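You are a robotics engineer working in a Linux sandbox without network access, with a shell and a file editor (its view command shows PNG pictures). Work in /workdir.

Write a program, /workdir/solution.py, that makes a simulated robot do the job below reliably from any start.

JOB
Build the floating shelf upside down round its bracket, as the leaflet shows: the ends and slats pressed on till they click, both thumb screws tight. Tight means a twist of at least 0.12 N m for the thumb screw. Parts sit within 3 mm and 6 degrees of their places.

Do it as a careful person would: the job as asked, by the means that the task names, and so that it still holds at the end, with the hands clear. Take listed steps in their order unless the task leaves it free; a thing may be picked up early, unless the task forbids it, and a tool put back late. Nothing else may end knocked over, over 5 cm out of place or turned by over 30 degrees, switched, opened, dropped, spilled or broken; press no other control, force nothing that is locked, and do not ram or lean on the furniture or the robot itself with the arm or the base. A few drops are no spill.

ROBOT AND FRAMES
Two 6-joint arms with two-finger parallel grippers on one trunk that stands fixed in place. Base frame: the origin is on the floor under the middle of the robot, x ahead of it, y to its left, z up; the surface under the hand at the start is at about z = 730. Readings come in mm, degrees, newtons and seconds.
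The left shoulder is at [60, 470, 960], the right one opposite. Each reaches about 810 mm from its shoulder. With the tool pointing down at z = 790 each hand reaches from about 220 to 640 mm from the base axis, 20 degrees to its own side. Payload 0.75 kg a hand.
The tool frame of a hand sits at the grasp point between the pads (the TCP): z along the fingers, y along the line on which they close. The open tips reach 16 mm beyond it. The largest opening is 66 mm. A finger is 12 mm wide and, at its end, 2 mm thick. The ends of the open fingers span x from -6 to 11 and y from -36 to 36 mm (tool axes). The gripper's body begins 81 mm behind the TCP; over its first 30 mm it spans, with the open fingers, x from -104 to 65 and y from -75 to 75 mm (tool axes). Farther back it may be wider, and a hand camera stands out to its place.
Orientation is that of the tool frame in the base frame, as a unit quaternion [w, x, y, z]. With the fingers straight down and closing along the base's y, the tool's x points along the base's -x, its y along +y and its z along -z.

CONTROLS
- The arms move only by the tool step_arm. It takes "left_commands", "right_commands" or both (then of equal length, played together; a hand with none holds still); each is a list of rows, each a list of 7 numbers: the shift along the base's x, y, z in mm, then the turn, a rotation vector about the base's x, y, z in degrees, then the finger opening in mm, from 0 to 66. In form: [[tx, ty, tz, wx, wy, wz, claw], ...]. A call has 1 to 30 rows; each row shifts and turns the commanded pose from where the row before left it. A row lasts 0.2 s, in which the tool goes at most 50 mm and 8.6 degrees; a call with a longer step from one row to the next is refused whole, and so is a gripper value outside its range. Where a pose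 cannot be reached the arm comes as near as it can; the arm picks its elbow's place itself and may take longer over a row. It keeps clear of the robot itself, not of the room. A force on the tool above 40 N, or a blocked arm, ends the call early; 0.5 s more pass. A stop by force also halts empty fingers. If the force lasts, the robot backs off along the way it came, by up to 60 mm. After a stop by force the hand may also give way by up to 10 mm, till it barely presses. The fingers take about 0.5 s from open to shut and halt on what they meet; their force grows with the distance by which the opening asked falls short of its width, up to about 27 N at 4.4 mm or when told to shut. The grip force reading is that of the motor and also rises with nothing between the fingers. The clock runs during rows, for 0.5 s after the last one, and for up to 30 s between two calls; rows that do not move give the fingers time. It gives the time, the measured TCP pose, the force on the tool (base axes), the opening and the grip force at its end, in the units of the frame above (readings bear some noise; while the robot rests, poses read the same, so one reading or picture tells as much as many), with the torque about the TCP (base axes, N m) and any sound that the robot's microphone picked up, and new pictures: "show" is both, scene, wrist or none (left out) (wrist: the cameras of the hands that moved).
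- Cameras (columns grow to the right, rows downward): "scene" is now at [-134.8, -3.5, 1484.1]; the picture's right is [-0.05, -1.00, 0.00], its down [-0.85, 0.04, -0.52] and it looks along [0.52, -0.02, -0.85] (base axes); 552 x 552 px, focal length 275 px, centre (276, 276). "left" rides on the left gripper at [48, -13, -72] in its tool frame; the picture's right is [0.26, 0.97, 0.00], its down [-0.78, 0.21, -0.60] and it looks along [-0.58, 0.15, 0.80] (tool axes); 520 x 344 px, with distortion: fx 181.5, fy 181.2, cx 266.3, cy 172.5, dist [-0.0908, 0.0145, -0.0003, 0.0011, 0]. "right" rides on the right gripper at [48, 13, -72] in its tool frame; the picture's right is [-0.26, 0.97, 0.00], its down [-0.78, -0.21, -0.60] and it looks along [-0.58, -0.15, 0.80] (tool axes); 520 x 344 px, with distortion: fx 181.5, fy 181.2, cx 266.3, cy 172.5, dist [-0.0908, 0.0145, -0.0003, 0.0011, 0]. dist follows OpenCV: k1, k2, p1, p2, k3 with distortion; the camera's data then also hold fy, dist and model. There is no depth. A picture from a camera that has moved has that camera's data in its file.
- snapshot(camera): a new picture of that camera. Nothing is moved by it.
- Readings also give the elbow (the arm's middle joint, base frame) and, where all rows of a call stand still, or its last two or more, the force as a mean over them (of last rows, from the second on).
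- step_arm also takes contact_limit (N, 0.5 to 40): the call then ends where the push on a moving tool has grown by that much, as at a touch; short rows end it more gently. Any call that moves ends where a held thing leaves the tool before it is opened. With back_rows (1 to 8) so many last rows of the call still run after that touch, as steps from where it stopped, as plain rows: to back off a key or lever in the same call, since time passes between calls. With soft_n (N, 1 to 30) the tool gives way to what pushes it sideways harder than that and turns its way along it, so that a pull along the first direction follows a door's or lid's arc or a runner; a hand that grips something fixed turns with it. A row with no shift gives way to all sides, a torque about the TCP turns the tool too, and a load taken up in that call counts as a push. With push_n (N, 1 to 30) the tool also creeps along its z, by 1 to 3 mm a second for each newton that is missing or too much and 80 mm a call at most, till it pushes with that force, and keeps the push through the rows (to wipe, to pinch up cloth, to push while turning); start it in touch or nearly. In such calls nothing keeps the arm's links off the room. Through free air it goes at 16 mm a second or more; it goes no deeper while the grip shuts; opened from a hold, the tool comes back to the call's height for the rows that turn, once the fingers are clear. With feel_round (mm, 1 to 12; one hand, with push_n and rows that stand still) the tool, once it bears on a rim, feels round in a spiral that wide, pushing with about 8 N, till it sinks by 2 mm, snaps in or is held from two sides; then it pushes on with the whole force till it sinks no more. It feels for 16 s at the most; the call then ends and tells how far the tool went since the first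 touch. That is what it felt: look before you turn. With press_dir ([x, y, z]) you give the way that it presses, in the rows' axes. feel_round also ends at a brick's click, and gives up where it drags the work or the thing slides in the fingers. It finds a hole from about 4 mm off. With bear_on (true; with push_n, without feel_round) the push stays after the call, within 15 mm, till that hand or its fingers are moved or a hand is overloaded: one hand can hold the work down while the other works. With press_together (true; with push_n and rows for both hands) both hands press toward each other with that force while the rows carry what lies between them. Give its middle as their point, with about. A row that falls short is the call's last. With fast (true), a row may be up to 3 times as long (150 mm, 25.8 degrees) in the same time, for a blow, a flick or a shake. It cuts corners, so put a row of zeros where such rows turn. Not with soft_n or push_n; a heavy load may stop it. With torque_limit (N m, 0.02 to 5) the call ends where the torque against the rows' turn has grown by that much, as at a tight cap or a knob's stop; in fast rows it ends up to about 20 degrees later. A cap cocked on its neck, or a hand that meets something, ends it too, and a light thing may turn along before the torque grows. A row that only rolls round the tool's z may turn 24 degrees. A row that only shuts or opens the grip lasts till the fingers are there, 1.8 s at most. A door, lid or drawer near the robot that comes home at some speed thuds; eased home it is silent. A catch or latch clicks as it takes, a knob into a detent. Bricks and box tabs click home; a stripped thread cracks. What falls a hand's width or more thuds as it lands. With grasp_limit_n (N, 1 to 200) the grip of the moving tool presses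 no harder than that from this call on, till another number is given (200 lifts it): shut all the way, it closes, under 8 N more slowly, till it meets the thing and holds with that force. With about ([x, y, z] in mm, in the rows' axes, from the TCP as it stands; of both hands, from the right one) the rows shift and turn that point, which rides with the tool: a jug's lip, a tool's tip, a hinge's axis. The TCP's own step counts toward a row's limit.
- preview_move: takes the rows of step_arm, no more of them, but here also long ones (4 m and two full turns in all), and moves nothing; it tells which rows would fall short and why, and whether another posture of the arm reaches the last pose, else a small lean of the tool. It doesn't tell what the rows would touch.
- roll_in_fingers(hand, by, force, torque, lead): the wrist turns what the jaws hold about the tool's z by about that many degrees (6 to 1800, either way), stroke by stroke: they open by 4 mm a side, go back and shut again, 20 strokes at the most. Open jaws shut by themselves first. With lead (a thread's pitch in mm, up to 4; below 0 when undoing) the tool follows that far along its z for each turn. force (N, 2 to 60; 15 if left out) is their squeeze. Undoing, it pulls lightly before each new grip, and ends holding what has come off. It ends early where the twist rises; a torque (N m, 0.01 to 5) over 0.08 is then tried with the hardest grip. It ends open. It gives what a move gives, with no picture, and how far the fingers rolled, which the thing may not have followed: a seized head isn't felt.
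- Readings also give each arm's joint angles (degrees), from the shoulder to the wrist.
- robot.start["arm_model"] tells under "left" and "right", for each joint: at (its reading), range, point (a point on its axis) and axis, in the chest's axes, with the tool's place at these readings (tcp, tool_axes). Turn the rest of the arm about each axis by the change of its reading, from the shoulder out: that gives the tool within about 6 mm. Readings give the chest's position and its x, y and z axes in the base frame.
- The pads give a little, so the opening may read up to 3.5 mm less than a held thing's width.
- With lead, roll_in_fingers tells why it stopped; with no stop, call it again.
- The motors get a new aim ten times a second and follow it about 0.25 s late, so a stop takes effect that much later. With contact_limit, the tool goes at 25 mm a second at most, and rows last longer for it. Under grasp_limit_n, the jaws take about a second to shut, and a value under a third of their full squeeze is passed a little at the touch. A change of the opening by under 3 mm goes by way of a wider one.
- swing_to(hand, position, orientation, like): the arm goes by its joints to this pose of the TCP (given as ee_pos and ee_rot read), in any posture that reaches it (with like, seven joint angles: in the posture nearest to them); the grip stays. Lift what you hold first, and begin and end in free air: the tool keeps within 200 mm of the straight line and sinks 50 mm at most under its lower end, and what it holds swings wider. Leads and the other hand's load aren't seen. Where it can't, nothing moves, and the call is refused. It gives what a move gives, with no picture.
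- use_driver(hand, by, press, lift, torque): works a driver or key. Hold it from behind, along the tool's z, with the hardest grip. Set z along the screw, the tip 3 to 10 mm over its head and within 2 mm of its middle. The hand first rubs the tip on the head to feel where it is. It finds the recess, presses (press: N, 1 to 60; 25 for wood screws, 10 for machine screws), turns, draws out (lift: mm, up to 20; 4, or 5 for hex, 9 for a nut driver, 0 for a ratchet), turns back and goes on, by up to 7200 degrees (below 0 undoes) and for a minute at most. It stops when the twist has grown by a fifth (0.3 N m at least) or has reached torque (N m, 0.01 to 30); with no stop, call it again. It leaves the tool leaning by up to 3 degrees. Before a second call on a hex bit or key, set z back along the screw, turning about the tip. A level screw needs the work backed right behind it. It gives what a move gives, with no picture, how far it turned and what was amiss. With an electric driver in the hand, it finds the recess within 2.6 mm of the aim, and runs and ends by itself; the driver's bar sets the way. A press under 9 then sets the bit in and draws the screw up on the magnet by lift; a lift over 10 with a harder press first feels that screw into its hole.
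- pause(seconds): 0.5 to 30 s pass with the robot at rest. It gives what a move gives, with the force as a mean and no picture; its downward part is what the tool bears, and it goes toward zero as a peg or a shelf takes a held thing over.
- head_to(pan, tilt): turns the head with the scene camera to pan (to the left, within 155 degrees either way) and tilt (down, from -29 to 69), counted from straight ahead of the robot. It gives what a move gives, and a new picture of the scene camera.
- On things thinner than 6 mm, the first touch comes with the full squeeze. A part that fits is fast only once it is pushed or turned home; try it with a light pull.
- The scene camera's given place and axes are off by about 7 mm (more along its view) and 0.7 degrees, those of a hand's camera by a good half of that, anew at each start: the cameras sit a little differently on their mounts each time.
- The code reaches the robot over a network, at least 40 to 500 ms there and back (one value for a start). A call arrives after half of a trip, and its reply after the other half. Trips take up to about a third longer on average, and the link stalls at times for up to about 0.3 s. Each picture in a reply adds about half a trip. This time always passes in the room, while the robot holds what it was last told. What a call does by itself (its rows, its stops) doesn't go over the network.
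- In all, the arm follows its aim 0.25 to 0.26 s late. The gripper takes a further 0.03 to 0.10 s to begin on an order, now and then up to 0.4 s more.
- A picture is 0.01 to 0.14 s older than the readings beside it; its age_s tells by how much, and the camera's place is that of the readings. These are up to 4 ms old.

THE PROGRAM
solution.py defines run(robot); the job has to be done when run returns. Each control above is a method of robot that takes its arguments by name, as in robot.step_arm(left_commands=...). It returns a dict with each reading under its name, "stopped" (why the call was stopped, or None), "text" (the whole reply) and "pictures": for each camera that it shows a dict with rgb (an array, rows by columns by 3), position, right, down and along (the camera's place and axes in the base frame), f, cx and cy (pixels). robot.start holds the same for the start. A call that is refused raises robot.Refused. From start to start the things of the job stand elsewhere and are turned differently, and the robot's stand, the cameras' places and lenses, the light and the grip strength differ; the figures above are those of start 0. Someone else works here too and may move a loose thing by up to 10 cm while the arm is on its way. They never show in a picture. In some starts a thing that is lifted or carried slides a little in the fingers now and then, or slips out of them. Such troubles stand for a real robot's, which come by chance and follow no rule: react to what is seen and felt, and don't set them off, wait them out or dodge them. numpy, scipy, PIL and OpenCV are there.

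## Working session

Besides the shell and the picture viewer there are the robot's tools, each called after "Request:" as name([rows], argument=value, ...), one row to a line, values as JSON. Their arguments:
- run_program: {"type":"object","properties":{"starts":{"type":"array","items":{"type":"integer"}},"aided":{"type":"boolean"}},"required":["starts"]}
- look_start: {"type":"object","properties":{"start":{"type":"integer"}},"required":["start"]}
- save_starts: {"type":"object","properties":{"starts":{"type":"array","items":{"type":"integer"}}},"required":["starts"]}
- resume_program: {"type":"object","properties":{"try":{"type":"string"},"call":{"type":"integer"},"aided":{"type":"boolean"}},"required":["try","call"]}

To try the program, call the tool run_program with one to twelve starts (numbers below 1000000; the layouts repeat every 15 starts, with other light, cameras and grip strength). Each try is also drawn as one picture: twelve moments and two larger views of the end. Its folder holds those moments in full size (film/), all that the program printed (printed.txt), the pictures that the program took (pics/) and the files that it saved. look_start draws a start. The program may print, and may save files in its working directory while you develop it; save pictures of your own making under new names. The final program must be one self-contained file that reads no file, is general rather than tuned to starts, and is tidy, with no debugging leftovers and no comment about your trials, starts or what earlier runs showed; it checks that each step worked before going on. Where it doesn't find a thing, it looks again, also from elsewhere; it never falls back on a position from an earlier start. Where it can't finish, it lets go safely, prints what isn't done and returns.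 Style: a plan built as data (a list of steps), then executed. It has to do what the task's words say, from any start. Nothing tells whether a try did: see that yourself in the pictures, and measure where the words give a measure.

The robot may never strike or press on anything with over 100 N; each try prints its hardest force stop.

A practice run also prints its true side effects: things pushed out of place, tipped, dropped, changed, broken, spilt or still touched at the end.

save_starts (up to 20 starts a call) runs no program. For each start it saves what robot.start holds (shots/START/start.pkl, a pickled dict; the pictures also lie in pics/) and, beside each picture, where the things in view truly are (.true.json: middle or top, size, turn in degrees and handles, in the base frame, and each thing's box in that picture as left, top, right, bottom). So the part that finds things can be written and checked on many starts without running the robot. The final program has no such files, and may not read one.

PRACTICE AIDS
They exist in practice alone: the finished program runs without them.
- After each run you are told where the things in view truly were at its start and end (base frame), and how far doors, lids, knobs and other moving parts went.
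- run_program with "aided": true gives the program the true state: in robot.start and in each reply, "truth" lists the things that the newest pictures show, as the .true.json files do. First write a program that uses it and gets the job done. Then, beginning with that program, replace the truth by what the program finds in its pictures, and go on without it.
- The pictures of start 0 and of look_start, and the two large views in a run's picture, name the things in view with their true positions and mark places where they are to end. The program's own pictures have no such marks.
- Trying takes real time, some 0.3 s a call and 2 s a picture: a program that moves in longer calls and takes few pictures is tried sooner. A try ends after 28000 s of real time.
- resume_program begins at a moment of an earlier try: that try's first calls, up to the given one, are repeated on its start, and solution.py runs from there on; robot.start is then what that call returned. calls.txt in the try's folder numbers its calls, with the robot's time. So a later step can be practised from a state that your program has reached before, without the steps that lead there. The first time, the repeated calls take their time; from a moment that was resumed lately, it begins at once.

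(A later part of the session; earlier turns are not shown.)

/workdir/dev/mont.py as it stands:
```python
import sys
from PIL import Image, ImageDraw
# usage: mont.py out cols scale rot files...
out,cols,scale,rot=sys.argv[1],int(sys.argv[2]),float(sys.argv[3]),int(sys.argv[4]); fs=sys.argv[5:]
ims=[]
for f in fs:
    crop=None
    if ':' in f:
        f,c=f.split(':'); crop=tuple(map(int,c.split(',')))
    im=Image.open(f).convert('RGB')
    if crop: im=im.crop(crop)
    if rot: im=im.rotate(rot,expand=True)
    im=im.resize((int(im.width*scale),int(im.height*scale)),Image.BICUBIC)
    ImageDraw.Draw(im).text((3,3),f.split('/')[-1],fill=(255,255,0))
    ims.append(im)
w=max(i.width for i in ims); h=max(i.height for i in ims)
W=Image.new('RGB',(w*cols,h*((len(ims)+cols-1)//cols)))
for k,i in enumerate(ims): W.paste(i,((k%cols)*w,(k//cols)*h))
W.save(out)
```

Request:
run_program(starts=[202,217,213,215,220,221,218,224,210,211,214,223], aided=true)

```text
start 202: the program ran to its end; ended at 1608 s after 996 calls; force stops 0; side effects: none; picture: runs/047_start202/film.png
truly, at the start (base frame, mm): notched rib middle [381.0, 175.0, 757.0], turned 118.0 degrees; notched rib middle [371.0, 240.0, 757.0], turned 89.0 degrees; notched rib middle [404.0, 278.0, 757.0], turned -92.0 degrees; long spar middle [475.0, 115.0, 755.0], turned 0.0 degrees; wall bracket middle [376.0, -70.0, 754.0], turned -93.0 degrees; shelf end piece middle [547.0, 161.0, 758.0], turned 86.0 degrees; shelf end piece middle [515.0, 245.0, 758.0], turned -88.0 degrees; plain slat middle [475.0, -438.0, 754.0], turned 0.0 degrees; drilled slat middle [475.0, -348.0, 754.0], turned 0.0 degrees; thumb screw middle [655.0, 235.0, 743.0], turned 12.0 degrees; thumb screw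 middle [645.0, 294.0, 754.0], turned 131.0 degrees; floating shelf parts board middle [475.0, -100.0, 746.0], turned -90.0 degrees; shelf top panel middle [574.0, -100.0, 763.0], turned -90.0 degrees
truly, at the end (base frame, mm): long spar middle [489.0, -56.0, 765.0], turned -95.0 degrees; wall bracket middle [485.0, -56.0, 764.0], turned -95.0 degrees; shelf end piece middle [474.0, -219.0, 768.0], turned -95.0 degrees; shelf end piece middle [504.0, 106.0, 768.0], turned -95.0 degrees; plain slat middle [517.0, -59.0, 784.0], turned -95.0 degrees; drilled slat middle [461.0, -54.0, 784.0], turned -95.0 degrees; thumb screw middle [471.0, 56.0, 783.0], turned -111.0 degrees; thumb screw middle [451.0, -163.0, 783.0], turned -160.0 degrees; round foot middle [570.0, -595.0, 739.0], turned -90.0 degrees; finial collar middle [570.0, -675.0, 735.0], turned -90.0 degrees; ball bead middle [570.0, -765.0, 744.0], turned -90.0 degrees; tapered stem middle [660.0, -595.0, 741.0], turned -90.0 degrees
Could not set the plain slat on its dowels: the right arm was stopped: stopped in row 9 (right hand): the held thing left the tool; the commanded pose is now the measured one
The shelf is built, and both thumb screws are tight.

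start 217: the program ran to its end; ended at 3199 s after 1465 calls; force stops 0; side effects: fs screw1 on the floor; picture: runs/047_start217/film.png
truly, at the start (base frame, mm): notched rib middle [381.0, 175.0, 757.0], turned 118.0 degrees; notched rib middle [371.0, 240.0, 757.0], turned 89.0 degrees; notched rib middle [404.0, 278.0, 757.0], turned -92.0 degrees; long spar middle [475.0, 115.0, 755.0], turned 0.0 degrees; wall bracket middle [376.0, -70.0, 754.0], turned -93.0 degrees; shelf end piece middle [547.0, 161.0, 758.0], turned 86.0 degrees; shelf end piece middle [515.0, 245.0, 758.0], turned -88.0 degrees; plain slat middle [475.0, -438.0, 754.0], turned 0.0 degrees; drilled slat middle [475.0, -348.0, 754.0], turned 0.0 degrees; thumb screw middle [655.0, 235.0, 743.0], turned 12.0 degrees; thumb screw middle [645.0, 294.0, 754.0], turned 131.0 degrees; floating shelf parts board middle [475.0, -100.0, 746.0], turned -90.0 degrees; shelf top panel middle [574.0, -100.0, 763.0], turned -90.0 degrees
truly, at the end (base frame, mm): long spar middle [491.0, -70.0, 765.0], turned -92.0 degrees; wall bracket middle [486.0, -70.0, 764.0], turned -92.0 degrees; shelf end piece middle [486.0, -233.0, 768.0], turned -92.0 degrees; shelf end piece middle [495.0, 92.0, 768.0], turned -92.0 degrees; plain slat middle [518.0, -71.0, 784.0], turned -92.0 degrees; drilled slat middle [462.0, -70.0, 784.0], turned 88.0 degrees; round foot middle [570.0, -595.0, 739.0], turned -90.0 degrees; finial collar middle [570.0, -675.0, 735.0], turned -90.0 degrees
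Could not set the drilled slat on its dowels: the right arm was stopped: stopped in row 9 (right hand): the held thing left the tool; the commanded pose is now the measured one
Could not set the drilled slat on its dowels: the right arm was stopped: stopped in row 9 (right hand): the held thing left the tool; the commanded pose is now the measured one
Could not put the right thumb screw in: the left arm was stopped: stopped in row 1 (left hand): the held thing left the tool; the commanded pose is now the measured one
Could not find the parts: not found: thumb screw
Could not find the parts: not found: thumb screw
Could not find the parts: not found: thumb screw
Could not find the parts: not found: thumb screw
Could not find the parts: not found: thumb screw
Could not find the parts: not found: thumb screw
Could not find the parts: not found: thumb screw
Could not find the parts: not found: thumb screw
Not done: find the parts; put the right thumb screw in; tighten the right thumb screw; put the left thumb screw in; tighten the left thumb screw

start 213: the program ran to its end; ended at 1555 s after 849 calls; force stops 0; side effects: none; picture: runs/047_start213/film.png
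truly, at the start (base frame, mm): notched rib middle [370.0, 270.0, 757.0], turned -87.0 degrees; notched rib middle [466.0, 103.0, 757.0], turned 16.0 degrees; notched rib middle [409.0, 355.0, 757.0], turned 148.0 degrees; long spar middle [451.0, 219.0, 755.0], turned 180.0 degrees; wall bracket middle [373.0, 0.0, 754.0], turned -90.0 degrees; shelf end piece middle [515.0, 285.0, 758.0], turned -92.0 degrees; shelf end piece middle [555.0, 369.0, 758.0], turned 36.0 degrees; plain slat middle [475.0, -338.0, 754.0], turned 0.0 degrees; drilled slat middle [475.0, -248.0, 754.0], turned 0.0 degrees; thumb screw middle [450.0, 179.0, 754.0], turned 173.0 degrees; thumb screw middle [659.0, 239.0, 743.0], turned 8.0 degrees; floating shelf parts board middle [475.0, 0.0, 746.0], turned -90.0 degrees; shelf top panel middle [574.0, 0.0, 763.0], turned -90.0 degrees
truly, at the end (base frame, mm): long spar middle [477.0, -29.0, 765.0], turned -90.0 degrees; wall bracket middle [472.0, -29.0, 764.0], turned -90.0 degrees; shelf end piece middle [477.0, -192.0, 768.0], turned -90.0 degrees; shelf end piece middle [478.0, 134.0, 768.0], turned 90.0 degrees; plain slat middle [505.0, -29.0, 784.0], turned -90.0 degrees; drilled slat middle [449.0, -29.0, 784.0], turned -90.0 degrees; thumb screw middle [449.0, -139.0, 783.0], turned -78.0 degrees; thumb screw middle [450.0, 81.0, 783.0], turned -142.0 degrees; round foot middle [570.0, -495.0, 739.0], turned -90.0 degrees; finial collar middle [570.0, -575.0, 735.0], turned -90.0 degrees; ball bead middle [570.0, -665.0, 744.0], turned -90.0 degrees; tapered stem middle [660.0, -495.0, 741.0], turned -90.0 degrees; spacer ring middle [570.0, -745.0, 734.0], turned -90.0 degrees
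The shelf is built, and both thumb screws are tight.

start 215: the program ran to its end; ended at 1724 s after 993 calls; force stops 0; side effects: none; picture: runs/047_start215/film.png
truly, at the start (base frame, mm): notched rib middle [474.0, 41.0, 757.0], turned -162.0 degrees; notched rib middle [280.0, 69.0, 736.0], turned -119.0 degrees; notched rib middle [391.0, 353.0, 757.0], turned 86.0 degrees; long spar middle [475.0, 215.0, 755.0], turned 0.0 degrees; wall bracket middle [373.0, 0.0, 754.0], turned -90.0 degrees; shelf end piece middle [515.0, 285.0, 758.0], turned -92.0 degrees; shelf end piece middle [515.0, 345.0, 758.0], turned -88.0 degrees; plain slat middle [475.0, -338.0, 754.0], turned 0.0 degrees; drilled slat middle [475.0, -248.0, 754.0], turned 0.0 degrees; thumb screw middle [465.0, 405.0, 743.0], turned -159.0 degrees; thumb screw middle [656.0, 198.0, 745.0], turned 4.0 degrees; floating shelf parts board middle [475.0, 0.0, 746.0], turned -90.0 degrees; shelf top panel middle [574.0, 0.0, 763.0], turned -90.0 degrees
truly, at the end (base frame, mm): long spar middle [491.0, -5.0, 765.0], turned -93.0 degrees; wall bracket middle [487.0, -5.0, 764.0], turned -93.0 degrees; shelf end piece middle [482.0, -168.0, 768.0], turned 87.0 degrees; shelf end piece middle [500.0, 157.0, 768.0], turned 87.0 degrees; plain slat middle [519.0, -7.0, 784.0], turned -93.0 degrees; drilled slat middle [463.0, -4.0, 784.0], turned -93.0 degrees; thumb screw middle [457.0, -114.0, 783.0], turned 10.0 degrees; thumb screw middle [469.0, 106.0, 783.0], turned 90.0 degrees; round foot middle [570.0, -495.0, 739.0], turned -90.0 degrees; finial collar middle [570.0, -575.0, 735.0], turned -90.0 degrees; ball bead middle [570.0, -665.0, 744.0],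 turned -90.0 degrees; tapered stem middle [660.0, -495.0, 741.0], turned -90.0 degrees; spacer ring middle [570.0, -745.0, 734.0], turned -90.0 degrees; candle cup middle [660.0, -575.0, 747.0], turned -90.0 degrees
Could not set the left end on its dowels: the left arm was stopped: stopped in row 9 (left hand): the held thing left the tool; the commanded pose is now the measured one
Could not set the plain slat on its dowels: the right arm was stopped: stopped in row 8 (right hand): the held thing left the tool; the commanded pose is now the measured one
The shelf is built, and both thumb screws are tight.

start 220: the program ran to its end; ended at 1720 s after 998 calls; force stops 0; side effects: none; picture: runs/047_start220/film.png
truly, at the start (base frame, mm): notched rib middle [370.0, 270.0, 757.0], turned -87.0 degrees; notched rib middle [349.0, 185.0, 757.0], turned 91.0 degrees; notched rib middle [378.0, 366.0, 757.0], turned -93.0 degrees; long spar middle [475.0, 215.0, 755.0], turned 0.0 degrees; wall bracket middle [441.0, -4.0, 751.0], turned -90.0 degrees; shelf end piece middle [490.0, 253.0, 758.0], turned -102.0 degrees; shelf end piece middle [515.0, 345.0, 758.0], turned -88.0 degrees; plain slat middle [475.0, -338.0, 754.0], turned 0.0 degrees; drilled slat middle [475.0, -248.0, 754.0], turned 0.0 degrees; thumb screw middle [696.0, 369.0, 745.0], turned 42.0 degrees; thumb screw middle [329.0, 146.0, 754.0], turned -98.0 degrees; floating shelf parts board middle [475.0, 0.0, 746.0], turned -90.0 degrees; shelf top panel middle [574.0, 0.0, 763.0], turned -90.0 degrees
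truly, at the end (base frame, mm): long spar middle [499.0, -23.0, 765.0], turned -82.0 degrees; wall bracket middle [494.0, -24.0, 764.0], turned -82.0 degrees; plain slat middle [527.0, -18.0, 784.0], turned -82.0 degrees; drilled slat middle [472.0, -26.0, 784.0], turned 99.0 degrees; thumb screw middle [488.0, -135.0, 783.0], turned 14.0 degrees; thumb screw middle [455.0, 82.0, 783.0], turned 78.0 degrees; round foot middle [570.0, -495.0, 739.0], turned -90.0 degrees; finial collar middle [570.0, -575.0, 735.0], turned -90.0 degrees; ball bead middle [570.0, -665.0, 744.0], turned -90.0 degrees; tapered stem middle [660.0, -495.0, 741.0], turned -90.0 degrees; spacer ring middle [570.0, -745.0, 734.0], turned -90.0 degrees
Could not set the right end on its dowels: the end has shifted in the fingers
Could not slide the bracket through the spar: the bracket's arms did not go through the windows
Could not set the drilled slat on its dowels: the right arm was stopped: stopped in row 9 (right hand): the held thing left the tool; the commanded pose is now the measured one
The shelf is built, and both thumb screws are tight.

start 221: the program ran to its end; ended at 1486 s after 895 calls; force stops 0; side effects: none; picture: runs/047_start221/film.png
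truly, at the start (base frame, mm): notched rib middle [320.0, 170.0, 757.0], turned -87.0 degrees; notched rib middle [324.0, 218.0, 757.0], turned -90.0 degrees; notched rib middle [482.0, 293.0, 757.0], turned -77.0 degrees; long spar middle [425.0, 115.0, 755.0], turned 0.0 degrees; wall bracket middle [323.0, -100.0, 754.0], turned -90.0 degrees; shelf end piece middle [465.0, 185.0, 758.0], turned -92.0 degrees; shelf end piece middle [465.0, 245.0, 758.0], turned -88.0 degrees; plain slat middle [425.0, -438.0, 754.0], turned 0.0 degrees; drilled slat middle [425.0, -348.0, 754.0], turned 0.0 degrees; thumb screw middle [649.0, 252.0, 745.0], turned -99.0 degrees; thumb screw middle [569.0, 195.0, 758.0], turned -90.0 degrees; floating shelf parts board middle [425.0, -100.0, 746.0], turned -90.0 degrees; shelf top panel middle [524.0, -100.0, 763.0], turned -90.0 degrees
truly, at the end (base frame, mm): long spar middle [432.0, -76.0, 765.0], turned -91.0 degrees; wall bracket middle [427.0, -76.0, 764.0], turned -91.0 degrees; shelf end piece middle [429.0, -239.0, 768.0], turned 89.0 degrees; shelf end piece middle [435.0, 87.0, 768.0], turned -91.0 degrees; plain slat middle [460.0, -77.0, 784.0], turned -91.0 degrees; drilled slat middle [404.0, -76.0, 784.0], turned -91.0 degrees; thumb screw middle [402.0, -186.0, 783.0], turned -128.0 degrees; thumb screw middle [406.0, 34.0, 783.0], turned 17.0 degrees; round foot middle [520.0, -595.0, 739.0], turned -90.0 degrees; finial collar middle [520.0, -675.0, 735.0], turned -90.0 degrees; tapered stem middle [610.0, -595.0, 741.0], turned -90.0 degrees; candle cup middle [610.0, -675.0, 747.0], turned -90.0 degrees
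Could not find the parts: not found: thumb screw
The shelf is built, and both thumb screws are tight.

start 218: the program ran to its end; ended at 1740 s after 1048 calls; force stops 0; side effects: none; picture: runs/047_start218/film.png
truly, at the start (base frame, mm): notched rib middle [464.0, 191.0, 757.0], turned -179.0 degrees; notched rib middle [374.0, 168.0, 757.0], turned -90.0 degrees; notched rib middle [348.0, 247.0, 757.0], turned -103.0 degrees; long spar middle [475.0, 65.0, 755.0], turned 0.0 degrees; wall bracket middle [373.0, -150.0, 754.0], turned -90.0 degrees; shelf end piece middle [494.0, 110.0, 758.0], turned -92.0 degrees; shelf end piece middle [530.0, 214.0, 758.0], turned -35.0 degrees; plain slat middle [475.0, -488.0, 754.0], turned 0.0 degrees; drilled slat middle [475.0, -398.0, 754.0], turned 0.0 degrees; thumb screw middle [451.0, -75.0, 754.0], turned 0.0 degrees; thumb screw middle [639.0, 179.0, 758.0], turned -93.0 degrees; floating shelf parts board middle [475.0, -150.0, 746.0], turned -90.0 degrees; shelf top panel middle [574.0, -150.0, 763.0], turned -90.0 degrees
truly, at the end (base frame, mm): wall bracket middle [471.0, -185.0, 764.0], turned -87.0 degrees; shelf end piece middle [485.0, -347.0, 768.0], turned 93.0 degrees; shelf end piece middle [468.0, -21.0, 768.0], turned -87.0 degrees; plain slat middle [505.0, -183.0, 784.0], turned -87.0 degrees; drilled slat middle [449.0, -186.0, 784.0], turned -87.0 degrees; thumb screw middle [443.0, -76.0, 783.0], turned -59.0 degrees; thumb screw middle [455.0, -296.0, 783.0], turned -18.0 degrees; round foot middle [570.0, -645.0, 739.0], turned -90.0 degrees; finial collar middle [570.0, -725.0, 735.0], turned -90.0 degrees
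Could not slide the panel within reach of both hands: the left arm was stopped: stopped in row 9 (left hand): the held thing left the tool; the commanded pose is now the measured one
Could not slide the bracket through the spar: the right arm was stopped: stopped in row 9 (right hand): the held thing left the tool; the commanded pose is now the measured one
The shelf is built, and both thumb screws are tight.

start 224: the program ran to its end; ended at 1719 s after 896 calls; force stops 0; side effects: none; picture: runs/047_start224/film.png
truly, at the start (base frame, mm): notched rib middle [326.0, 262.0, 757.0], turned -67.0 degrees; notched rib middle [231.0, 277.0, 736.0], turned -119.0 degrees; notched rib middle [339.0, 318.0, 757.0], turned 80.0 degrees; long spar middle [425.0, 165.0, 755.0], turned 0.0 degrees; wall bracket middle [323.0, -50.0, 754.0], turned -90.0 degrees; shelf end piece middle [433.0, 19.0, 758.0], turned 9.0 degrees; shelf end piece middle [453.0, 330.0, 758.0], turned -57.0 degrees; plain slat middle [425.0, -388.0, 754.0], turned 0.0 degrees; drilled slat middle [425.0, -298.0, 754.0], turned 0.0 degrees; thumb screw middle [554.0, 210.0, 757.0], turned -107.0 degrees; thumb screw middle [399.0, 115.0, 754.0], turned 2.0 degrees; floating shelf parts board middle [425.0, -50.0, 746.0], turned -90.0 degrees; shelf top panel middle [524.0, -50.0, 763.0], turned -90.0 degrees
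truly, at the end (base frame, mm): long spar middle [444.0, -43.0, 765.0], turned -92.0 degrees; wall bracket middle [440.0, -43.0, 764.0], turned -93.0 degrees; shelf end piece middle [437.0, -206.0, 768.0], turned -93.0 degrees; plain slat middle [472.0, -44.0, 784.0], turned -92.0 degrees; drilled slat middle [416.0, -42.0, 784.0], turned -92.0 degrees; thumb screw middle [411.0, -152.0, 783.0], turned -177.0 degrees; thumb screw middle [420.0, 68.0, 783.0], turned 153.0 degrees; round foot middle [520.0, -545.0, 739.0], turned -90.0 degrees; finial collar middle [520.0, -625.0, 735.0], turned -90.0 degrees; ball bead middle [520.0, -715.0, 744.0], turned -90.0 degrees; tapered stem middle [610.0, -545.0, 741.0], turned -90.0 degrees; candle cup middle [610.0, -625.0, 747.0], turned -90.0 degrees
Could not stand the thumb screws safely: the thumb screw is not where it was
Could not set the plain slat on its dowels: the right arm was stopped: stopped in row 4 (right hand): the held thing left the tool; the commanded pose is now the measured one
The shelf is built, and both thumb screws are tight.

start 210: the program ran to its end; ended at 1297 s after 782 calls; force stops 0; side effects: none; picture: runs/047_start210/film.png
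truly, at the start (base frame, mm): notched rib middle [412.0, 195.0, 757.0], turned -92.0 degrees; notched rib middle [304.0, 247.0, 757.0], turned -4.0 degrees; notched rib middle [352.0, 295.0, 757.0], turned -175.0 degrees; long spar middle [425.0, 165.0, 755.0], turned 0.0 degrees; wall bracket middle [323.0, -50.0, 754.0], turned -90.0 degrees; shelf end piece middle [459.0, 255.0, 758.0], turned 96.0 degrees; shelf end piece middle [465.0, 295.0, 758.0], turned -88.0 degrees; plain slat middle [425.0, -388.0, 754.0], turned 0.0 degrees; drilled slat middle [425.0, -298.0, 754.0], turned 0.0 degrees; thumb screw middle [436.0, 348.0, 754.0], turned -176.0 degrees; thumb screw middle [418.0, -34.0, 754.0], turned -84.0 degrees; floating shelf parts board middle [425.0, -50.0, 746.0], turned -90.0 degrees; shelf top panel middle [524.0, -50.0, 763.0], turned -90.0 degrees
truly, at the end (base frame, mm): long spar middle [430.0, -54.0, 765.0], turned -91.0 degrees; wall bracket middle [425.0, -54.0, 764.0], turned -91.0 degrees; shelf end piece middle [427.0, -217.0, 768.0], turned 89.0 degrees; shelf end piece middle [432.0, 109.0, 768.0], turned -91.0 degrees; plain slat middle [457.0, -54.0, 784.0], turned -91.0 degrees; drilled slat middle [402.0, -53.0, 784.0], turned -91.0 degrees; thumb screw middle [400.0, -163.0, 783.0], turned -159.0 degrees; thumb screw middle [403.0, 57.0, 783.0], turned 45.0 degrees; round foot middle [520.0, -545.0, 739.0], turned -90.0 degrees; finial collar middle [520.0, -625.0, 735.0], turned -90.0 degrees; ball bead middle [520.0, -715.0, 744.0], turned -90.0 degrees; tapered stem middle [610.0, -545.0, 741.0], turned -90.0 degrees; candle cup middle [610.0, -625.0, 747.0], turned -90.0 degrees
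The shelf is built, and both thumb screws are tight.

start 211: the program ran to its end; ended at 1247 s after 784 calls; force stops 0; side effects: none; picture: runs/047_start211/film.png
truly, at the start (base frame, mm): notched rib middle [415.0, 118.0, 757.0], turned 180.0 degrees; notched rib middle [324.0, 368.0, 757.0], turned -90.0 degrees; notched rib middle [305.0, 402.0, 757.0], turned -91.0 degrees; long spar middle [425.0, 265.0, 755.0], turned 0.0 degrees; wall bracket middle [323.0, 50.0, 754.0], turned -90.0 degrees; shelf end piece middle [318.0, 329.0, 758.0], turned -90.0 degrees; shelf end piece middle [465.0, 395.0, 758.0], turned -88.0 degrees; plain slat middle [425.0, -288.0, 754.0], turned 0.0 degrees; drilled slat middle [425.0, -198.0, 754.0], turned 0.0 degrees; thumb screw middle [414.0, 232.0, 754.0], turned 92.0 degrees; thumb screw middle [513.0, 439.0, 754.0], turned -55.0 degrees; floating shelf parts board middle [425.0, 50.0, 746.0], turned -90.0 degrees; shelf top panel middle [524.0, 50.0, 763.0], turned -90.0 degrees
truly, at the end (base frame, mm): long spar middle [440.0, 18.0, 765.0], turned 93.0 degrees; wall bracket middle [435.0, 17.0, 764.0], turned -87.0 degrees; shelf end piece middle [448.0, -145.0, 768.0], turned 93.0 degrees; shelf end piece middle [432.0, 180.0, 768.0], turned -87.0 degrees; plain slat middle [468.0, 19.0, 784.0], turned -87.0 degrees; drilled slat middle [412.0, 16.0, 784.0], turned 93.0 degrees; thumb screw middle [407.0, 126.0, 783.0], turned -156.0 degrees; thumb screw middle [417.0, -94.0, 783.0], turned 83.0 degrees; round foot middle [520.0, -445.0, 739.0], turned -90.0 degrees; finial collar middle [520.0, -525.0, 735.0], turned -90.0 degrees; ball bead middle [520.0, -615.0, 744.0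], turned -90.0 degrees; spacer ring middle [520.0, -695.0, 734.0], turned -90.0 degrees; candle cup middle [610.0, -525.0, 747.0], turned -90.0 degrees; tapered stem middle [610.0, -445.0, 741.0], turned -90.0 degrees
The shelf is built, and both thumb screws are tight.

start 214: the program ran to its end; ended at 2037 s after 1091 calls; force stops 0; side effects: none; picture: runs/047_start214/film.png
truly, at the start (base frame, mm): notched rib middle [436.0, 264.0, 757.0], turned 120.0 degrees; notched rib middle [374.0, 318.0, 757.0], turned -90.0 degrees; notched rib middle [378.0, 366.0, 757.0], turned -93.0 degrees; long spar middle [278.0, 230.0, 736.0], turned 89.0 degrees; wall bracket middle [373.0, 0.0, 754.0], turned -90.0 degrees; shelf end piece middle [485.0, 130.0, 758.0], turned 173.0 degrees; shelf end piece middle [515.0, 345.0, 758.0], turned -88.0 degrees; plain slat middle [475.0, -338.0, 754.0], turned 0.0 degrees; drilled slat middle [475.0, -248.0, 754.0], turned 0.0 degrees; thumb screw middle [520.0, 225.0, 754.0], turned -153.0 degrees; thumb screw middle [656.0, 243.0, 745.0], turned 27.0 degrees; floating shelf parts board middle [475.0, 0.0, 746.0], turned -90.0 degrees; shelf top panel middle [574.0, 0.0, 763.0], turned -90.0 degrees
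truly, at the end (base frame, mm): wall bracket middle [490.0, -37.0, 764.0], turned -94.0 degrees; shelf end piece middle [482.0, -199.0, 768.0], turned -94.0 degrees; shelf end piece middle [506.0, 126.0, 768.0], turned 86.0 degrees; plain slat middle [522.0, -39.0, 784.0], turned -94.0 degrees; drilled slat middle [466.0, -35.0, 784.0], turned -94.0 degrees; thumb screw middle [458.0, -145.0, 783.0], turned -20.0 degrees; thumb screw middle [474.0, 75.0, 783.0], turned 57.0 degrees; round foot middle [570.0, -495.0, 739.0], turned -90.0 degrees; finial collar middle [570.0, -575.0, 735.0], turned -90.0 degrees; ball bead middle [570.0, -665.0, 744.0], turned -90.0 degrees; spacer ring middle [570.0, -745.0, 734.0], turned -90.0 degrees; tapered stem middle [660.0, -495.0, 741.0], turned -90.0 degrees
Could not find the parts: not found: end
Could not set the spar across the ribs: the spar has shifted in the fingers
While freeing a hand: the left arm was stopped: stopped in row 1 (right hand): the held thing left the tool; the commanded pose is now the measured one
Could not slide the bracket through the spar: the right arm was stopped: stopped in row 1 (right hand): the held thing left the tool; the commanded pose is now the measured one
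Could not set the drilled slat on its dowels: the right arm was stopped: stopped in row 6 (right hand): the held thing left the tool; the commanded pose is now the measured one
The shelf is built, and both thumb screws are tight.

start 223: the program ran to its end; ended at 2382 s after 1069 calls; force stops 0; side effects: none; picture: runs/047_start223/film.png
truly, at the start (base frame, mm): notched rib middle [304.0, 120.0, 757.0], turned 9.0 degrees; notched rib middle [322.0, 218.0, 757.0], turned 111.0 degrees; notched rib middle [378.0, 266.0, 757.0], turned -93.0 degrees; long spar middle [460.0, 56.0, 755.0], turned -94.0 degrees; wall bracket middle [373.0, -100.0, 754.0], turned -90.0 degrees; shelf end piece middle [525.0, 287.0, 758.0], turned -95.0 degrees; shelf end piece middle [547.0, 207.0, 758.0], turned 72.0 degrees; plain slat middle [475.0, -438.0, 754.0], turned 0.0 degrees; drilled slat middle [475.0, -348.0, 754.0], turned 0.0 degrees; thumb screw middle [605.0, 148.0, 754.0], turned -9.0 degrees; thumb screw middle [638.0, 299.0, 754.0], turned -89.0 degrees; floating shelf parts board middle [475.0, -100.0, 746.0], turned -90.0 degrees; shelf top panel middle [574.0, -100.0, 763.0], turned -90.0 degrees
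truly, at the end (base frame, mm): notched rib middle [492.0, -95.0, 762.0], turned -91.0 degrees; notched rib middle [496.0, 25.0, 762.0], turned -91.0 degrees; notched rib middle [494.0, -35.0, 762.0], turned 89.0 degrees; long spar middle [494.0, -35.0, 765.0], turned -91.0 degrees; wall bracket middle [489.0, -35.0, 764.0], turned -91.0 degrees; shelf end piece middle [490.0, -198.0, 768.0], turned -91.0 degrees; shelf end piece middle [498.0, 128.0, 768.0], turned 89.0 degrees; plain slat middle [522.0, -36.0, 784.0], turned -91.0 degrees; drilled slat middle [354.0, -32.0, 742.0], turned -94.0 degrees; thumb screw middle [605.0, 148.0, 754.0], turned -9.0 degrees; thumb screw middle [638.0, 299.0, 754.0], turned -90.0 degrees; round foot middle [570.0, -595.0, 739.0], turned -90.0 degrees; finial collar middle [570.0, -675.0, 735.0], turned -90.0 degrees
Could not set the right rib in its groove: the right arm was stopped: stopped in row 9 (right hand): the held thing left the tool; the commanded pose is now the measured one
Could not set the spar across the ribs: the spar has shifted in the fingers
While freeing a hand: the left arm was stopped: stopped in row 1 (right hand): the held thing left the tool; the commanded pose is now the measured one
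Could not set the drilled slat on its dowels: the right arm was stopped: stopped in row 16 (right hand): the held thing left the tool; the commanded pose is now the measured one
Could not set the drilled slat on its dowels: the drilled slat is not where it was
Could not set the drilled slat on its dowels: the drilled slat is not where it was
Could not set the drilled slat on its dowels: the drilled slat is not where it was
Could not set the drilled slat on its dowels: the drilled slat is not where it was
Could not find the parts: not found: drilled slat
Could not set the drilled slat on its dowels: the drilled slat is not where it was
Could not set the drilled slat on its dowels: no hand can bring the drilled slat to its place
Could not set the drilled slat on its dowels: the fingers missed the drilled slat
Not done: set the drilled slat on its dowels; press the drilled slat till it clicks; put the right thumb screw in; tighten the right thumb screw; put the left thumb screw in; tighten the left thumb screw
```

```bash
cd /workdir && export OMP_NUM_THREADS=1 OPENBLAS_NUM_THREADS=1 && grep -n "TROUBLE\|STEP\|LEG\|found \|screw \[" runs/047_start217/dev.txt | sed -n '/drilled/,$p' | head -40 | cut -c1-200; echo; grep -n "TROUBLE\|STEP\|LEG\|found \| at \|width" runs/047_start223/dev.txt | sed -n '/set the drilled/,$p' | head -70 | cut -c1-200
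```

```text
24:[90 c58] found drilled slat 1.02 [464.67 -354.04 754.] 0.00
25:[90 c58] found plain slat 0.89 [463.54 -444.11 754.] 0.00
26:[90 c58] found bracket 0.72 [368.03 -74.08 754.5] 0.00
27:[90 c58] found spar 0.72 [468.75 108.65 755.] 0.00
28:[90 c58] found end 0.71 [512.33 238.71 757.25] 0.00
29:[90 c58] found rib 0.71 [366.81 235.25 757.5] 0.00
30:[90 c58] found rib 0.70 [400.45 272.75 757.5] 0.00
31:[90 c58] found rib 0.62 [375.6 169.51 757.5] 0.00
32:[90 c58] found end 0.62 [543.43 153.66 757.25] 0.00
36:[116 c64] screw [650. 230. 748.] [(0.14, 0, None), (0.55, 38, None), (0.46, 133, None), (0.45, 78, None), (0.41, 104, None), (0.33, 123, None), (0.35, 78, None)]
40:[134 c71] screw [332.5 -340. 802.] [(0.18, 0, None), (0.14, 4, None), (0.1, 122, None), (0.09, 112, None), (0.07, 118, None), (0.09, 121, None), (0.04, 170, None)]
44:[157 c78] screw [650. -550. 808.] [(0.11, 0, None), (-0.02, 170, None), (0.01, 86, None), (-0.0, 119, None), (0.02, 98, None), (-0.0, 122, None), (-0.01, 115, None)]
48:[178 c85] screw [642.5 285. 766.] [(0.67, 0, None), (0.66, 5, None), (0.64, 4, None), (0.62, 4, None), (0.63, 3, None), (0.63, 4, None), (0.63, 6, None)]
49:[178 c85] STEP slide the panel within reach of both hands
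57:[219 c102] STEP set the right rib in its groove
58:[219 c102] LEG rib 4.68 left Stop [-24. 0. 31. 179. 0. 16.] [358.27 -40.31 739.] -90.89
69:[275 c130] LEG rib 0.58 right Stop [22. 0. 32. 0. 180. 0.] [479.99 -134.44 744.] 178.03
91:[337 c164] STEP set the middle rib in its groove
92:[337 c164] LEG rib 5.68 left Stop [-19. 0. 33. 0. 162. 0.] [357.78 -72.31 739.] -90.89
103:[388 c190] LEG rib 0.94 right Stop [24. 0. 31. -0. -170. -0.] [481.79 -74.73 744.] 177.79
125:[451 c224] STEP set the left rib in its groove
126:[451 c224] LEG rib 2.26 left Stop [-27. 0. 29. 174. 0. 47.] [482.67 -15.96 744.] -1.99
147:[512 c256] STEP set the spar across the ribs
148:[512 c256] LEG spar 4.96 left Stop [-93. 0. 25. 174. 0. 47.] [482.3 -77.18 749.] -91.98
173:[578 c293] STEP set the right end on its dowels
174:[578 c293] LEG end 5.15 left Stop [28. 0. 26. -0. -162. -0.] [357.78 -72.31 739.] 89.11
185:[636 c321] LEG end 0.60 right Stop [-26. 0. 28. 180. 0. 0.] [476. -241.44 749.] -2.25
207:[698 c354] STEP set the left end on its dowels
208:[698 c354] LEG end 0.68 left Stop [-27. 0. 27. 179. 0. 16.] [488.53 84.7 749.] -2.28
229:[752 c385] STEP slide the bracket through the spar
230:[752 c385] LEG bracket 2.02 right Stop [-48. -25. 26. -122. -122. -11.] [477. -77.66 749.3] -2.44
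257:[842 c444] STEP line the bracket up
262:[857 c450] STEP set the plain slat on its dowels
263:[857 c450] LEG plain slat 2.51 right Stop [6. 0. 17. -0. -162. -0.] [511.3 -78.53 781.] -92.60
285:[915 c484] STEP press the plain slat till it clicks
293:[941 c496] STEP set the drilled slat on its dowels
294:[941 c496] LEG drilled slat 1.47 right Stop [5. 0. 18. -0. -170. -0.] [455.04 -75.46 781.] -92.18
301:[962 c507] TROUBLE set the drilled slat on its dowels the right arm was stopped: stopped in row 9 (right hand): the held thing left the tool; the commanded pose is now the measured one 
302:[975 c515] STEP make sure of the panel's place
307:[990 c522] STEP find the parts

349:[1068 c590] STEP set the drilled slat on its dowels
350:[1068 c590] LEG drilled slat 2.15 right Stop [6. 0. 17. -0. -162. -0.] [459.92 -33.07 781.] -91.32
354:[1085 c600] at drilled slat [-0.61 -0.26 0.78 0.01 -0.09 -0.21]
355:[1087 c601] width 54.70 21.50
358:[1094 c604] TROUBLE set the drilled slat on its dowels the right arm was stopped: stopped in row 16 (right hand): the held thing left the tool; the commanded pose is now the measured one 
359:[1102 c609] STEP make sure of the panel's place
364:[1118 c616] STEP find the parts
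388:[1238 c663] found drilled slat 0.55 [263.29 -93.12 757.27] 103.66
389:[1238 c663] STEP line the bracket up
394:[1260 c670] STEP set the drilled slat on its dowels
395:[1260 c670] LEG drilled slat 19.50 left Passing [35. 0. 18. -0. -170. -0.] [327.39 -33.53 739.] 89.78
397:[1281 c672] TROUBLE set the drilled slat on its dowels the drilled slat is not where it was 
398:[1292 c677] STEP make sure of the panel's place
403:[1306 c684] STEP find the parts
427:[1422 c732] found drilled slat 0.58 [658.69 325.48 765.92] 90.83
428:[1422 c732] STEP line the bracket up
433:[1447 c740] STEP set the drilled slat on its dowels
434:[1447 c740] LEG drilled slat 19.11 right Passing [-2. 0. 19. 179. 0. -16.] [327.33 -49.53 739.] 89.78
436:[1473 c744] TROUBLE set the drilled slat on its dowels the drilled slat is not where it was 
437:[1485 c752] STEP make sure of the panel's place
442:[1498 c758] STEP find the parts
446:[1520 c765] found drilled slat 0.56 [674.28 326.86 766.96] 88.41
447:[1520 c765] STEP line the bracket up
452:[1546 c773] STEP set the drilled slat on its dowels
453:[1546 c773] LEG drilled slat 19.67 right Passing [34. 0. 18. 0. 180. 0.] [327.33 -49.53 739.] 89.78
455:[1572 c777] TROUBLE set the drilled slat on its dowels the drilled slat is not where it was 
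456:[1585 c785] STEP make sure of the panel's place
461:[1599 c792] STEP find the parts
468:[1641 c806] found drilled slat 0.60 [661.22 326.28 765.85] 89.12
469:[1641 c806] STEP line the bracket up
474:[1667 c814] STEP set the drilled slat on its dowels
475:[1667 c814] LEG drilled slat 19.84 right Passing [-2. 0. 19. 179. 0. -16.] [327.33 -49.53 739.] 89.78
477:[1695 c818] TROUBLE set the drilled slat on its dowels the drilled slat is not where it was 
478:[1708 c826] STEP make sure of the panel's place
483:[1722 c833] STEP find the parts
522:[1930 c912] TROUBLE find the parts not found: drilled slat 
523:[1946 c917] STEP find the parts
527:[1959 c924] found drilled slat 0.57 [645.14 326.79 771.19] 89.06
528:[1959 c924] STEP line the bracket up
533:[1985 c932] STEP set the drilled slat on its dowels
534:[1985 c932] LEG drilled slat 20.04 right Passing [34. 0. 18. 0. 180. 0.] [327.33 -49.53 739.] 89.78
536:[2012 c936] TROUBLE set the drilled slat on its dowels the drilled slat is not where it was 
537:[2021 c941] STEP make sure of the panel's place
542:[2033 c948] STEP find the parts
569:[2170 c1001] found drilled slat 0.51 [653.47 -122.02 775.23] 81.83
570:[2170 c1001] STEP line the bracket up
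575:[2190 c1007] STEP set the drilled slat on its dowels
576:[2190 c1007] TROUBLE set the drilled slat on its dowels no hand can bring the drilled slat to its place 
577:[2231 c1012] STEP make sure of the panel's place
582:[2246 c1019] STEP find the parts
586:[2262 c1025] found drilled slat 0.52 [634.63 -298.08 812.43] 52.36
587:[2262 c1025] STEP line the bracket up
592:[2281 c1031] STEP set the drilled slat on its dowels
593:[2281 c1031] LEG drilled slat 24.64 left Passing [-64. 0. 18. 180. 0. 0.] [327.33 -49.53 739.] -90.22
600:[2325 c1046] at drilled slat [-0.41 1.73 0.78 -0.27 0.11 -0.23]
601:[2327 c1047] width 0.00 16.80
602:[2332 c1050] TROUBLE set the drilled slat on its dowels the fingers missed the drilled slat 
603:[2341 c1055] STEP make sure of the panel's place
608:[2354 c1061] STEP line the bracket up
```

```bash
cd /workdir && export OMP_NUM_THREADS=1 OPENBLAS_NUM_THREADS=1 && sed -n 355,397p runs/047_start223/dev.txt | cut -c1-170; cat dev/v.sh dev/q.py; sed -n '/STEP put the right/,$p' runs/047_start217/dev.txt | head -30 | cut -c1-200
```

```text
[1087 c601] width 54.70 21.50
[1089 c603]  look 180 r 0.1s [0.4 0.1 0. -0. -0. -0.1] P0.91/49 B0.59/228 drilled slat:0.92/187[-0. -0.1 0.2 -0.2 -0.2 -0.1] E[-4.8 1.8 0.3] t0.4/0
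[1094 c604]  >> step_arm stopped in row 16 (right hand): the held thing left the tool; the commanded pose is now the measured one
[1094 c604] TROUBLE set the drilled slat on its dowels the right arm was stopped: stopped in row 16 (right hand): the held thing left the tool; the commanded pose is now 
[1102 c609] STEP make sure of the panel's place
[1108 c612]  look 181 r 0.1s [-0. 0.1 -0.3 0. -0.1 0.1] P0.78/223 B0.61/313 
[1112 c614]  look 182 r 0.1s [-0.3 0.2 -0.3 0. 0. -0.] P0.66/141 B0.75/221 
[1118 c616]  look 183 r 0.1s [0.2 -0.1 -0.1 0. -0. -0.] P0.84/151 B0.67/290 
[1118 c616] confirm [0.36 0.4 0.41 0.48 0.47 0.76 0.76 0.76 0.36 0.39 0.32 0.27 0.24]
[1118 c616] STEP find the parts
[1129 c619]  look 184 r 0.2s [-0.3 0.1 -0.3 -0. -0.1 0.1] P0.70/156 B0.63/385 
[1134 c621]  look 185 r 0.1s [-0.1 0.2 -0.3 0. 0.1 0.] P0.74/225 B0.81/252 
[1139 c623]  look 186 r 0.1s [0.2 -0.1 0.2 -0.1 0. 0.] P0.71/132 B0.71/204 
[1148 c625]  look 187 r 0.2s [0. -0.3 -0.2 0. -0.1 0.1] P0.76/134 B0.68/265 
[1151 c627]  look 188 r 0.1s [-0.4 0.2 0.1 -0.1 -0.1 0.] P0.76/71 B0.62/297 
[1153 c629]  look 189 r 0.1s [0.2 -0.1 -0. -0. -0. -0.1] P0.66/161 B0.71/249 
[1156 c631]  look 190 r 0.1s [0.1 0.2 0.1 -0.1 -0. 0.1] P0.76/23 B0.71/352 
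[1158 c633]  look 191 r 0.1s [-0.9 -0.1 -0.2 -0.1 -0.1 0.1] P0.65/106 B0.67/320 
[1161 c635]  look 192 r 0.1s [-0.5 -0.3 0.5 -0.1 -0.1 0.] P0.80/110 B0.65/332 
[1167 c637]  look 193 r 0.1s [-0.3 0.1 -0.3 0. -0.1 0.2] P0.94/104 B0.67/240 
[1173 c640]  look 194 l 0.1s [-0.3 0.2 -0.5 -0.1 -0.2 0.] P0.98/16 B0.53/256 
[1176 c642]  look 195 l 0.1s [-0.3 0.6 0. -0. -0.1 0.] P0.68/192 B0.91/44 
[1178 c644]  look 196 l 0.2s [-0.4 -0. -0.2 -0.2 -0.1 0.1] P0.70/237 B0.67/163 
[1181 c646]  look 197 l 0.1s [-0.5 0.4 0.5 -0.1 -0.1 0.] P0.74/100 B0.58/347 
[1184 c648]  look 198 l 0.1s [-0.5 -0.4 0.5 0.1 -0.1 0.2] P0.77/158 B0.58/165 
[1186 c650]  look 199 l 0.1s [-0.4 -0.5 -0.3 0.1 -0.1 0.1] P0.00/0 B0.66/103 
[1186 c650] block [-3.77 1.6 0. 0. 0. 0.15] (np.float64(0.6064420029331081), 483)
[1207 c653]  look 200 r 0.1s [-0.1 -0.1 0.4 0. -0. 0.] P0.90/10 B0.59/121 
[1212 c655]  look 201 r 0.2s [-0.5 0.3 -0.2 -0.1 -0.1 -0.] P0.70/47 B0.57/348 
[1217 c657]  look 202 r 0.1s [-0. 0.2 -0. 0. 0. 0.] P0.77/130 B0.61/214 
[1229 c659]  look 203 r 0.1s [-0.4 0.2 0. -0. 0. -0.1] P0.85/56 B0.55/333 
[1233 c661]  look 204 r 0.1s [-0.1 0.1 0.4 -0. -0.1 0.] P0.74/86 B0.65/292 
[1238 c663]  look 205 r 0.0s [-0.1 -0.4 0.6 -0. -0.1 0.2] P0.00/0 B0.62/265 
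[1238 c663] found drilled slat 0.55 [263.29 -93.12 757.27] 103.66
[1238 c663] STEP line the bracket up
[1251 c666]  look 206 r 0.2s [-0.1 0.2 -0.1 -0. -0.1 0.1] P0.80/251 B0.61/332 
[1255 c668]  look 207 r 0.2s [-0.3 0.3 -0.4 0.1 -0. -0.] P0.65/172 B0.70/220 
[1260 c670]  look 208 r 0.2s [-0.2 -0.1 -0.1 -0.1 -0.1 -0.] P0.66/190 B0.72/265 
[1260 c670] located bracket [-0.38 0.08 -0.42 0.07 0.26 0.33] (np.float64(0.8017225082266595), 619) b(489,-35,764)y-91t0
[1260 c670] STEP set the drilled slat on its dowels
[1260 c670] LEG drilled slat 19.50 left Passing [35. 0. 18. -0. -170. -0.] [327.39 -33.53 739.] 89.78
[1281 c672]  look 209 r 0.1s [-0.6 -0.2 0. -0.1 -0. 0.2] P0.77/165 B0.64/251 drilled slat:0.32/112[3.9 0.1 -2. 1. -1.7 0.9] E[-94. -57.2 15.8] t104.6/180
[1281 c672] TROUBLE set the drilled slat on its dowels the drilled slat is not where it was 
#!/bin/bash
# v.sh RUN START cols scale n... : marked views -> pics/a.png
d=/workdir/runs/$(printf %03d $1)_start$2; c=$3; s=$4; shift 4
python /workdir/dev/mont.py /workdir/pics/a.png $c $s 0 $(for n in "$@"; do printf "$d/v%03d.jpg " $n; done)
import pickle,sys,numpy as np
# q.py RUN START n... : truth in views
d=f'/workdir/runs/{int(sys.argv[1]):03d}_start{sys.argv[2]}'
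key=[a for a in sys.argv[3:] if not a.isdigit()]
for n in [a for a in sys.argv[3:] if a.isdigit()]:
    v=pickle.load(open(f'{d}/v{int(n):03d}.pkl','rb'))
    print(n,' '.join('%s(%d,%d,%d)y%dt%d'%(x['name'].split()[-1][:4],*x['centre'],x['yaw'],x['tilt']) for x in v['truth'] or [] if any(k in x['name'] for k in key)))
[1310 c669] STEP put the right thumb screw in
[1310 c669] LEG thumb screw 6.27 left Stop [1. 0. 38. -22. 164. 3.] [459.19 34.39 773.] -62.57
[1320 c671]  look 203 l 0.1s [0.2 0.6 0.5 -0.1 0.1 -0.2] P0.00/0 B0.49/138 thumb screw:0.83/28[-0.3 -1.1 0. 0. 0. 0.4] E[-1.1 -8.5 -0.6] t0.0/0
[1324 c673]  look 204 l 0.1s [0.3 -0.3 0.4 0. 0.1 -0.] P0.00/0 B0.70/60 thumb screw:0.48/35[-1.2 0.3 0. 0. 0. -0.1] E[-2.3 -8.2 -0.6] t0.0/0
[1326 c675]  look 205 l 0.1s [0. -0.3 0. 0.1 0.1 -0.] P0.00/0 B0.65/69 thumb screw:0.57/44[-0.4 0.3 0. 0. 0. -0.] E[-2.7 -7.9 -0.6] t0.0/0
[1332 c679] at thumb screw [-0.21 -0.02 0.66 0.05 0.07 -0.11]
[1334 c680] width 21.30 21.10
[1336 c682]  look 206 l 0.1s [0.3 -0. 0.1 0. 0.1 0.] P0.00/0 B0.67/63 thumb screw:0.15/29[0.1 0.1 0.1 0.2 0. 0.] E[-13.5 50. 64.5] t0.4/42
[1338 c683]  >> step_arm heard: thud | stopped in row 1 (left hand): the held thing left the tool; the commanded pose is now the measured one
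[1338 c683] TROUBLE put the right thumb screw in the left arm was stopped: stopped in row 1 (left hand): the held thing left the tool; the commanded pose is now the measured one 
[1347 c688] STEP make sure of the panel's place
[1351 c690]  look 207 r 0.1s [0.3 0.3 -0.1 -0.2 0.1 0.] P0.76/82 B0.63/359 
[1356 c692]  look 208 r 0.1s [-0.1 0.3 -0.2 0. -0.2 0.2] P0.76/211 B0.63/375 
[1360 c694]  look 209 r 0.1s [-0.3 0. -0.8 0. 0. 0.1] P0.60/109 B0.80/198 
[1360 c694] confirm [0.18 0.22 0.24 0.31 0.33 0.72 0.72 0.34 0.33 0.31 0.28 0.29 0.21]
[1360 c694] STEP find the parts
[1374 c698]  look 210 l 0.1s [0. -0.1 0.5 -0. 0.1 -0.1] P0.75/39 B0.40/101 
[1378 c700]  look 211 l 0.1s [0.1 0.3 0.2 -0.1 0. 0.1] P0.00/0 B0.62/113 
[1383 c702]  look 212 l 0.1s [-0.2 -0.3 -0.3 0. 0.1 0.] P0.72/124 B0.70/152 
[1391 c704]  look 213 l 0.1s [-0. -0.8 -0. 0.1 -0.1 -0.] P0.67/183 B0.61/175 
[1395 c706]  look 214 l 0.1s [0. 0.2 -0. 0.2 -0.1 0.1] P0.79/191 B0.70/185 
[1402 c708]  look 215 l 0.1s [0. 0.1 0.1 0. 0.1 -0.2] P0.83/163 B0.53/181 
[1402 c708] screw [461.93 34.92 784.] [(0.3, 0, 'panel')]
[1407 c710]  look 216 l 0.2s [0.1 -0. -0.1 -0. -0.1 -0.1] P0.56/190 B0.66/161 
[1412 c712]  look 217 l 0.1s [0.1 -0.1 -0.1 0.2 -0.2 0.2] P0.80/189 B0.68/168 
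[1419 c714]  look 218 l 0.1s [-0. 0.2 0.1 -0. 0.1 -0.2] P0.83/159 B0.57/208 
[1419 c714] screw [459.43 34.92 790.] [(0.32, 0, 'panel')]
[1425 c716]  look 219 l 0.1s [-0.5 0.2 0. -0. -0.1 -0.] P0.75/112 B0.81/55 
[1431 c718]  look 220 l 0.1s [0. -0.6 0.1 0.1 0. 0.1] P0.63/111 B0.72/140 
[1438 c720]  look 221 l 0.1s [0.1 0.7 0.1 -0.1 0.2 -0.] P0.64/60 B0.60/155 
```

```bash
cd /workdir && export OMP_NUM_THREADS=1 OPENBLAS_NUM_THREADS=1 && python dev/q.py 47 223 181 184 188 189 195 201 drilled; dev/v.sh 47 223 2 1 185 189 201 202
```

```text
181 slat(354,-32,742)y-94t180
184 slat(354,-32,742)y-94t180
188 slat(354,-32,742)y-94t180
189 slat(354,-32,742)y-94t180
195 slat(354,-32,742)y-94t180
201 slat(354,-32,742)y-94t180
```

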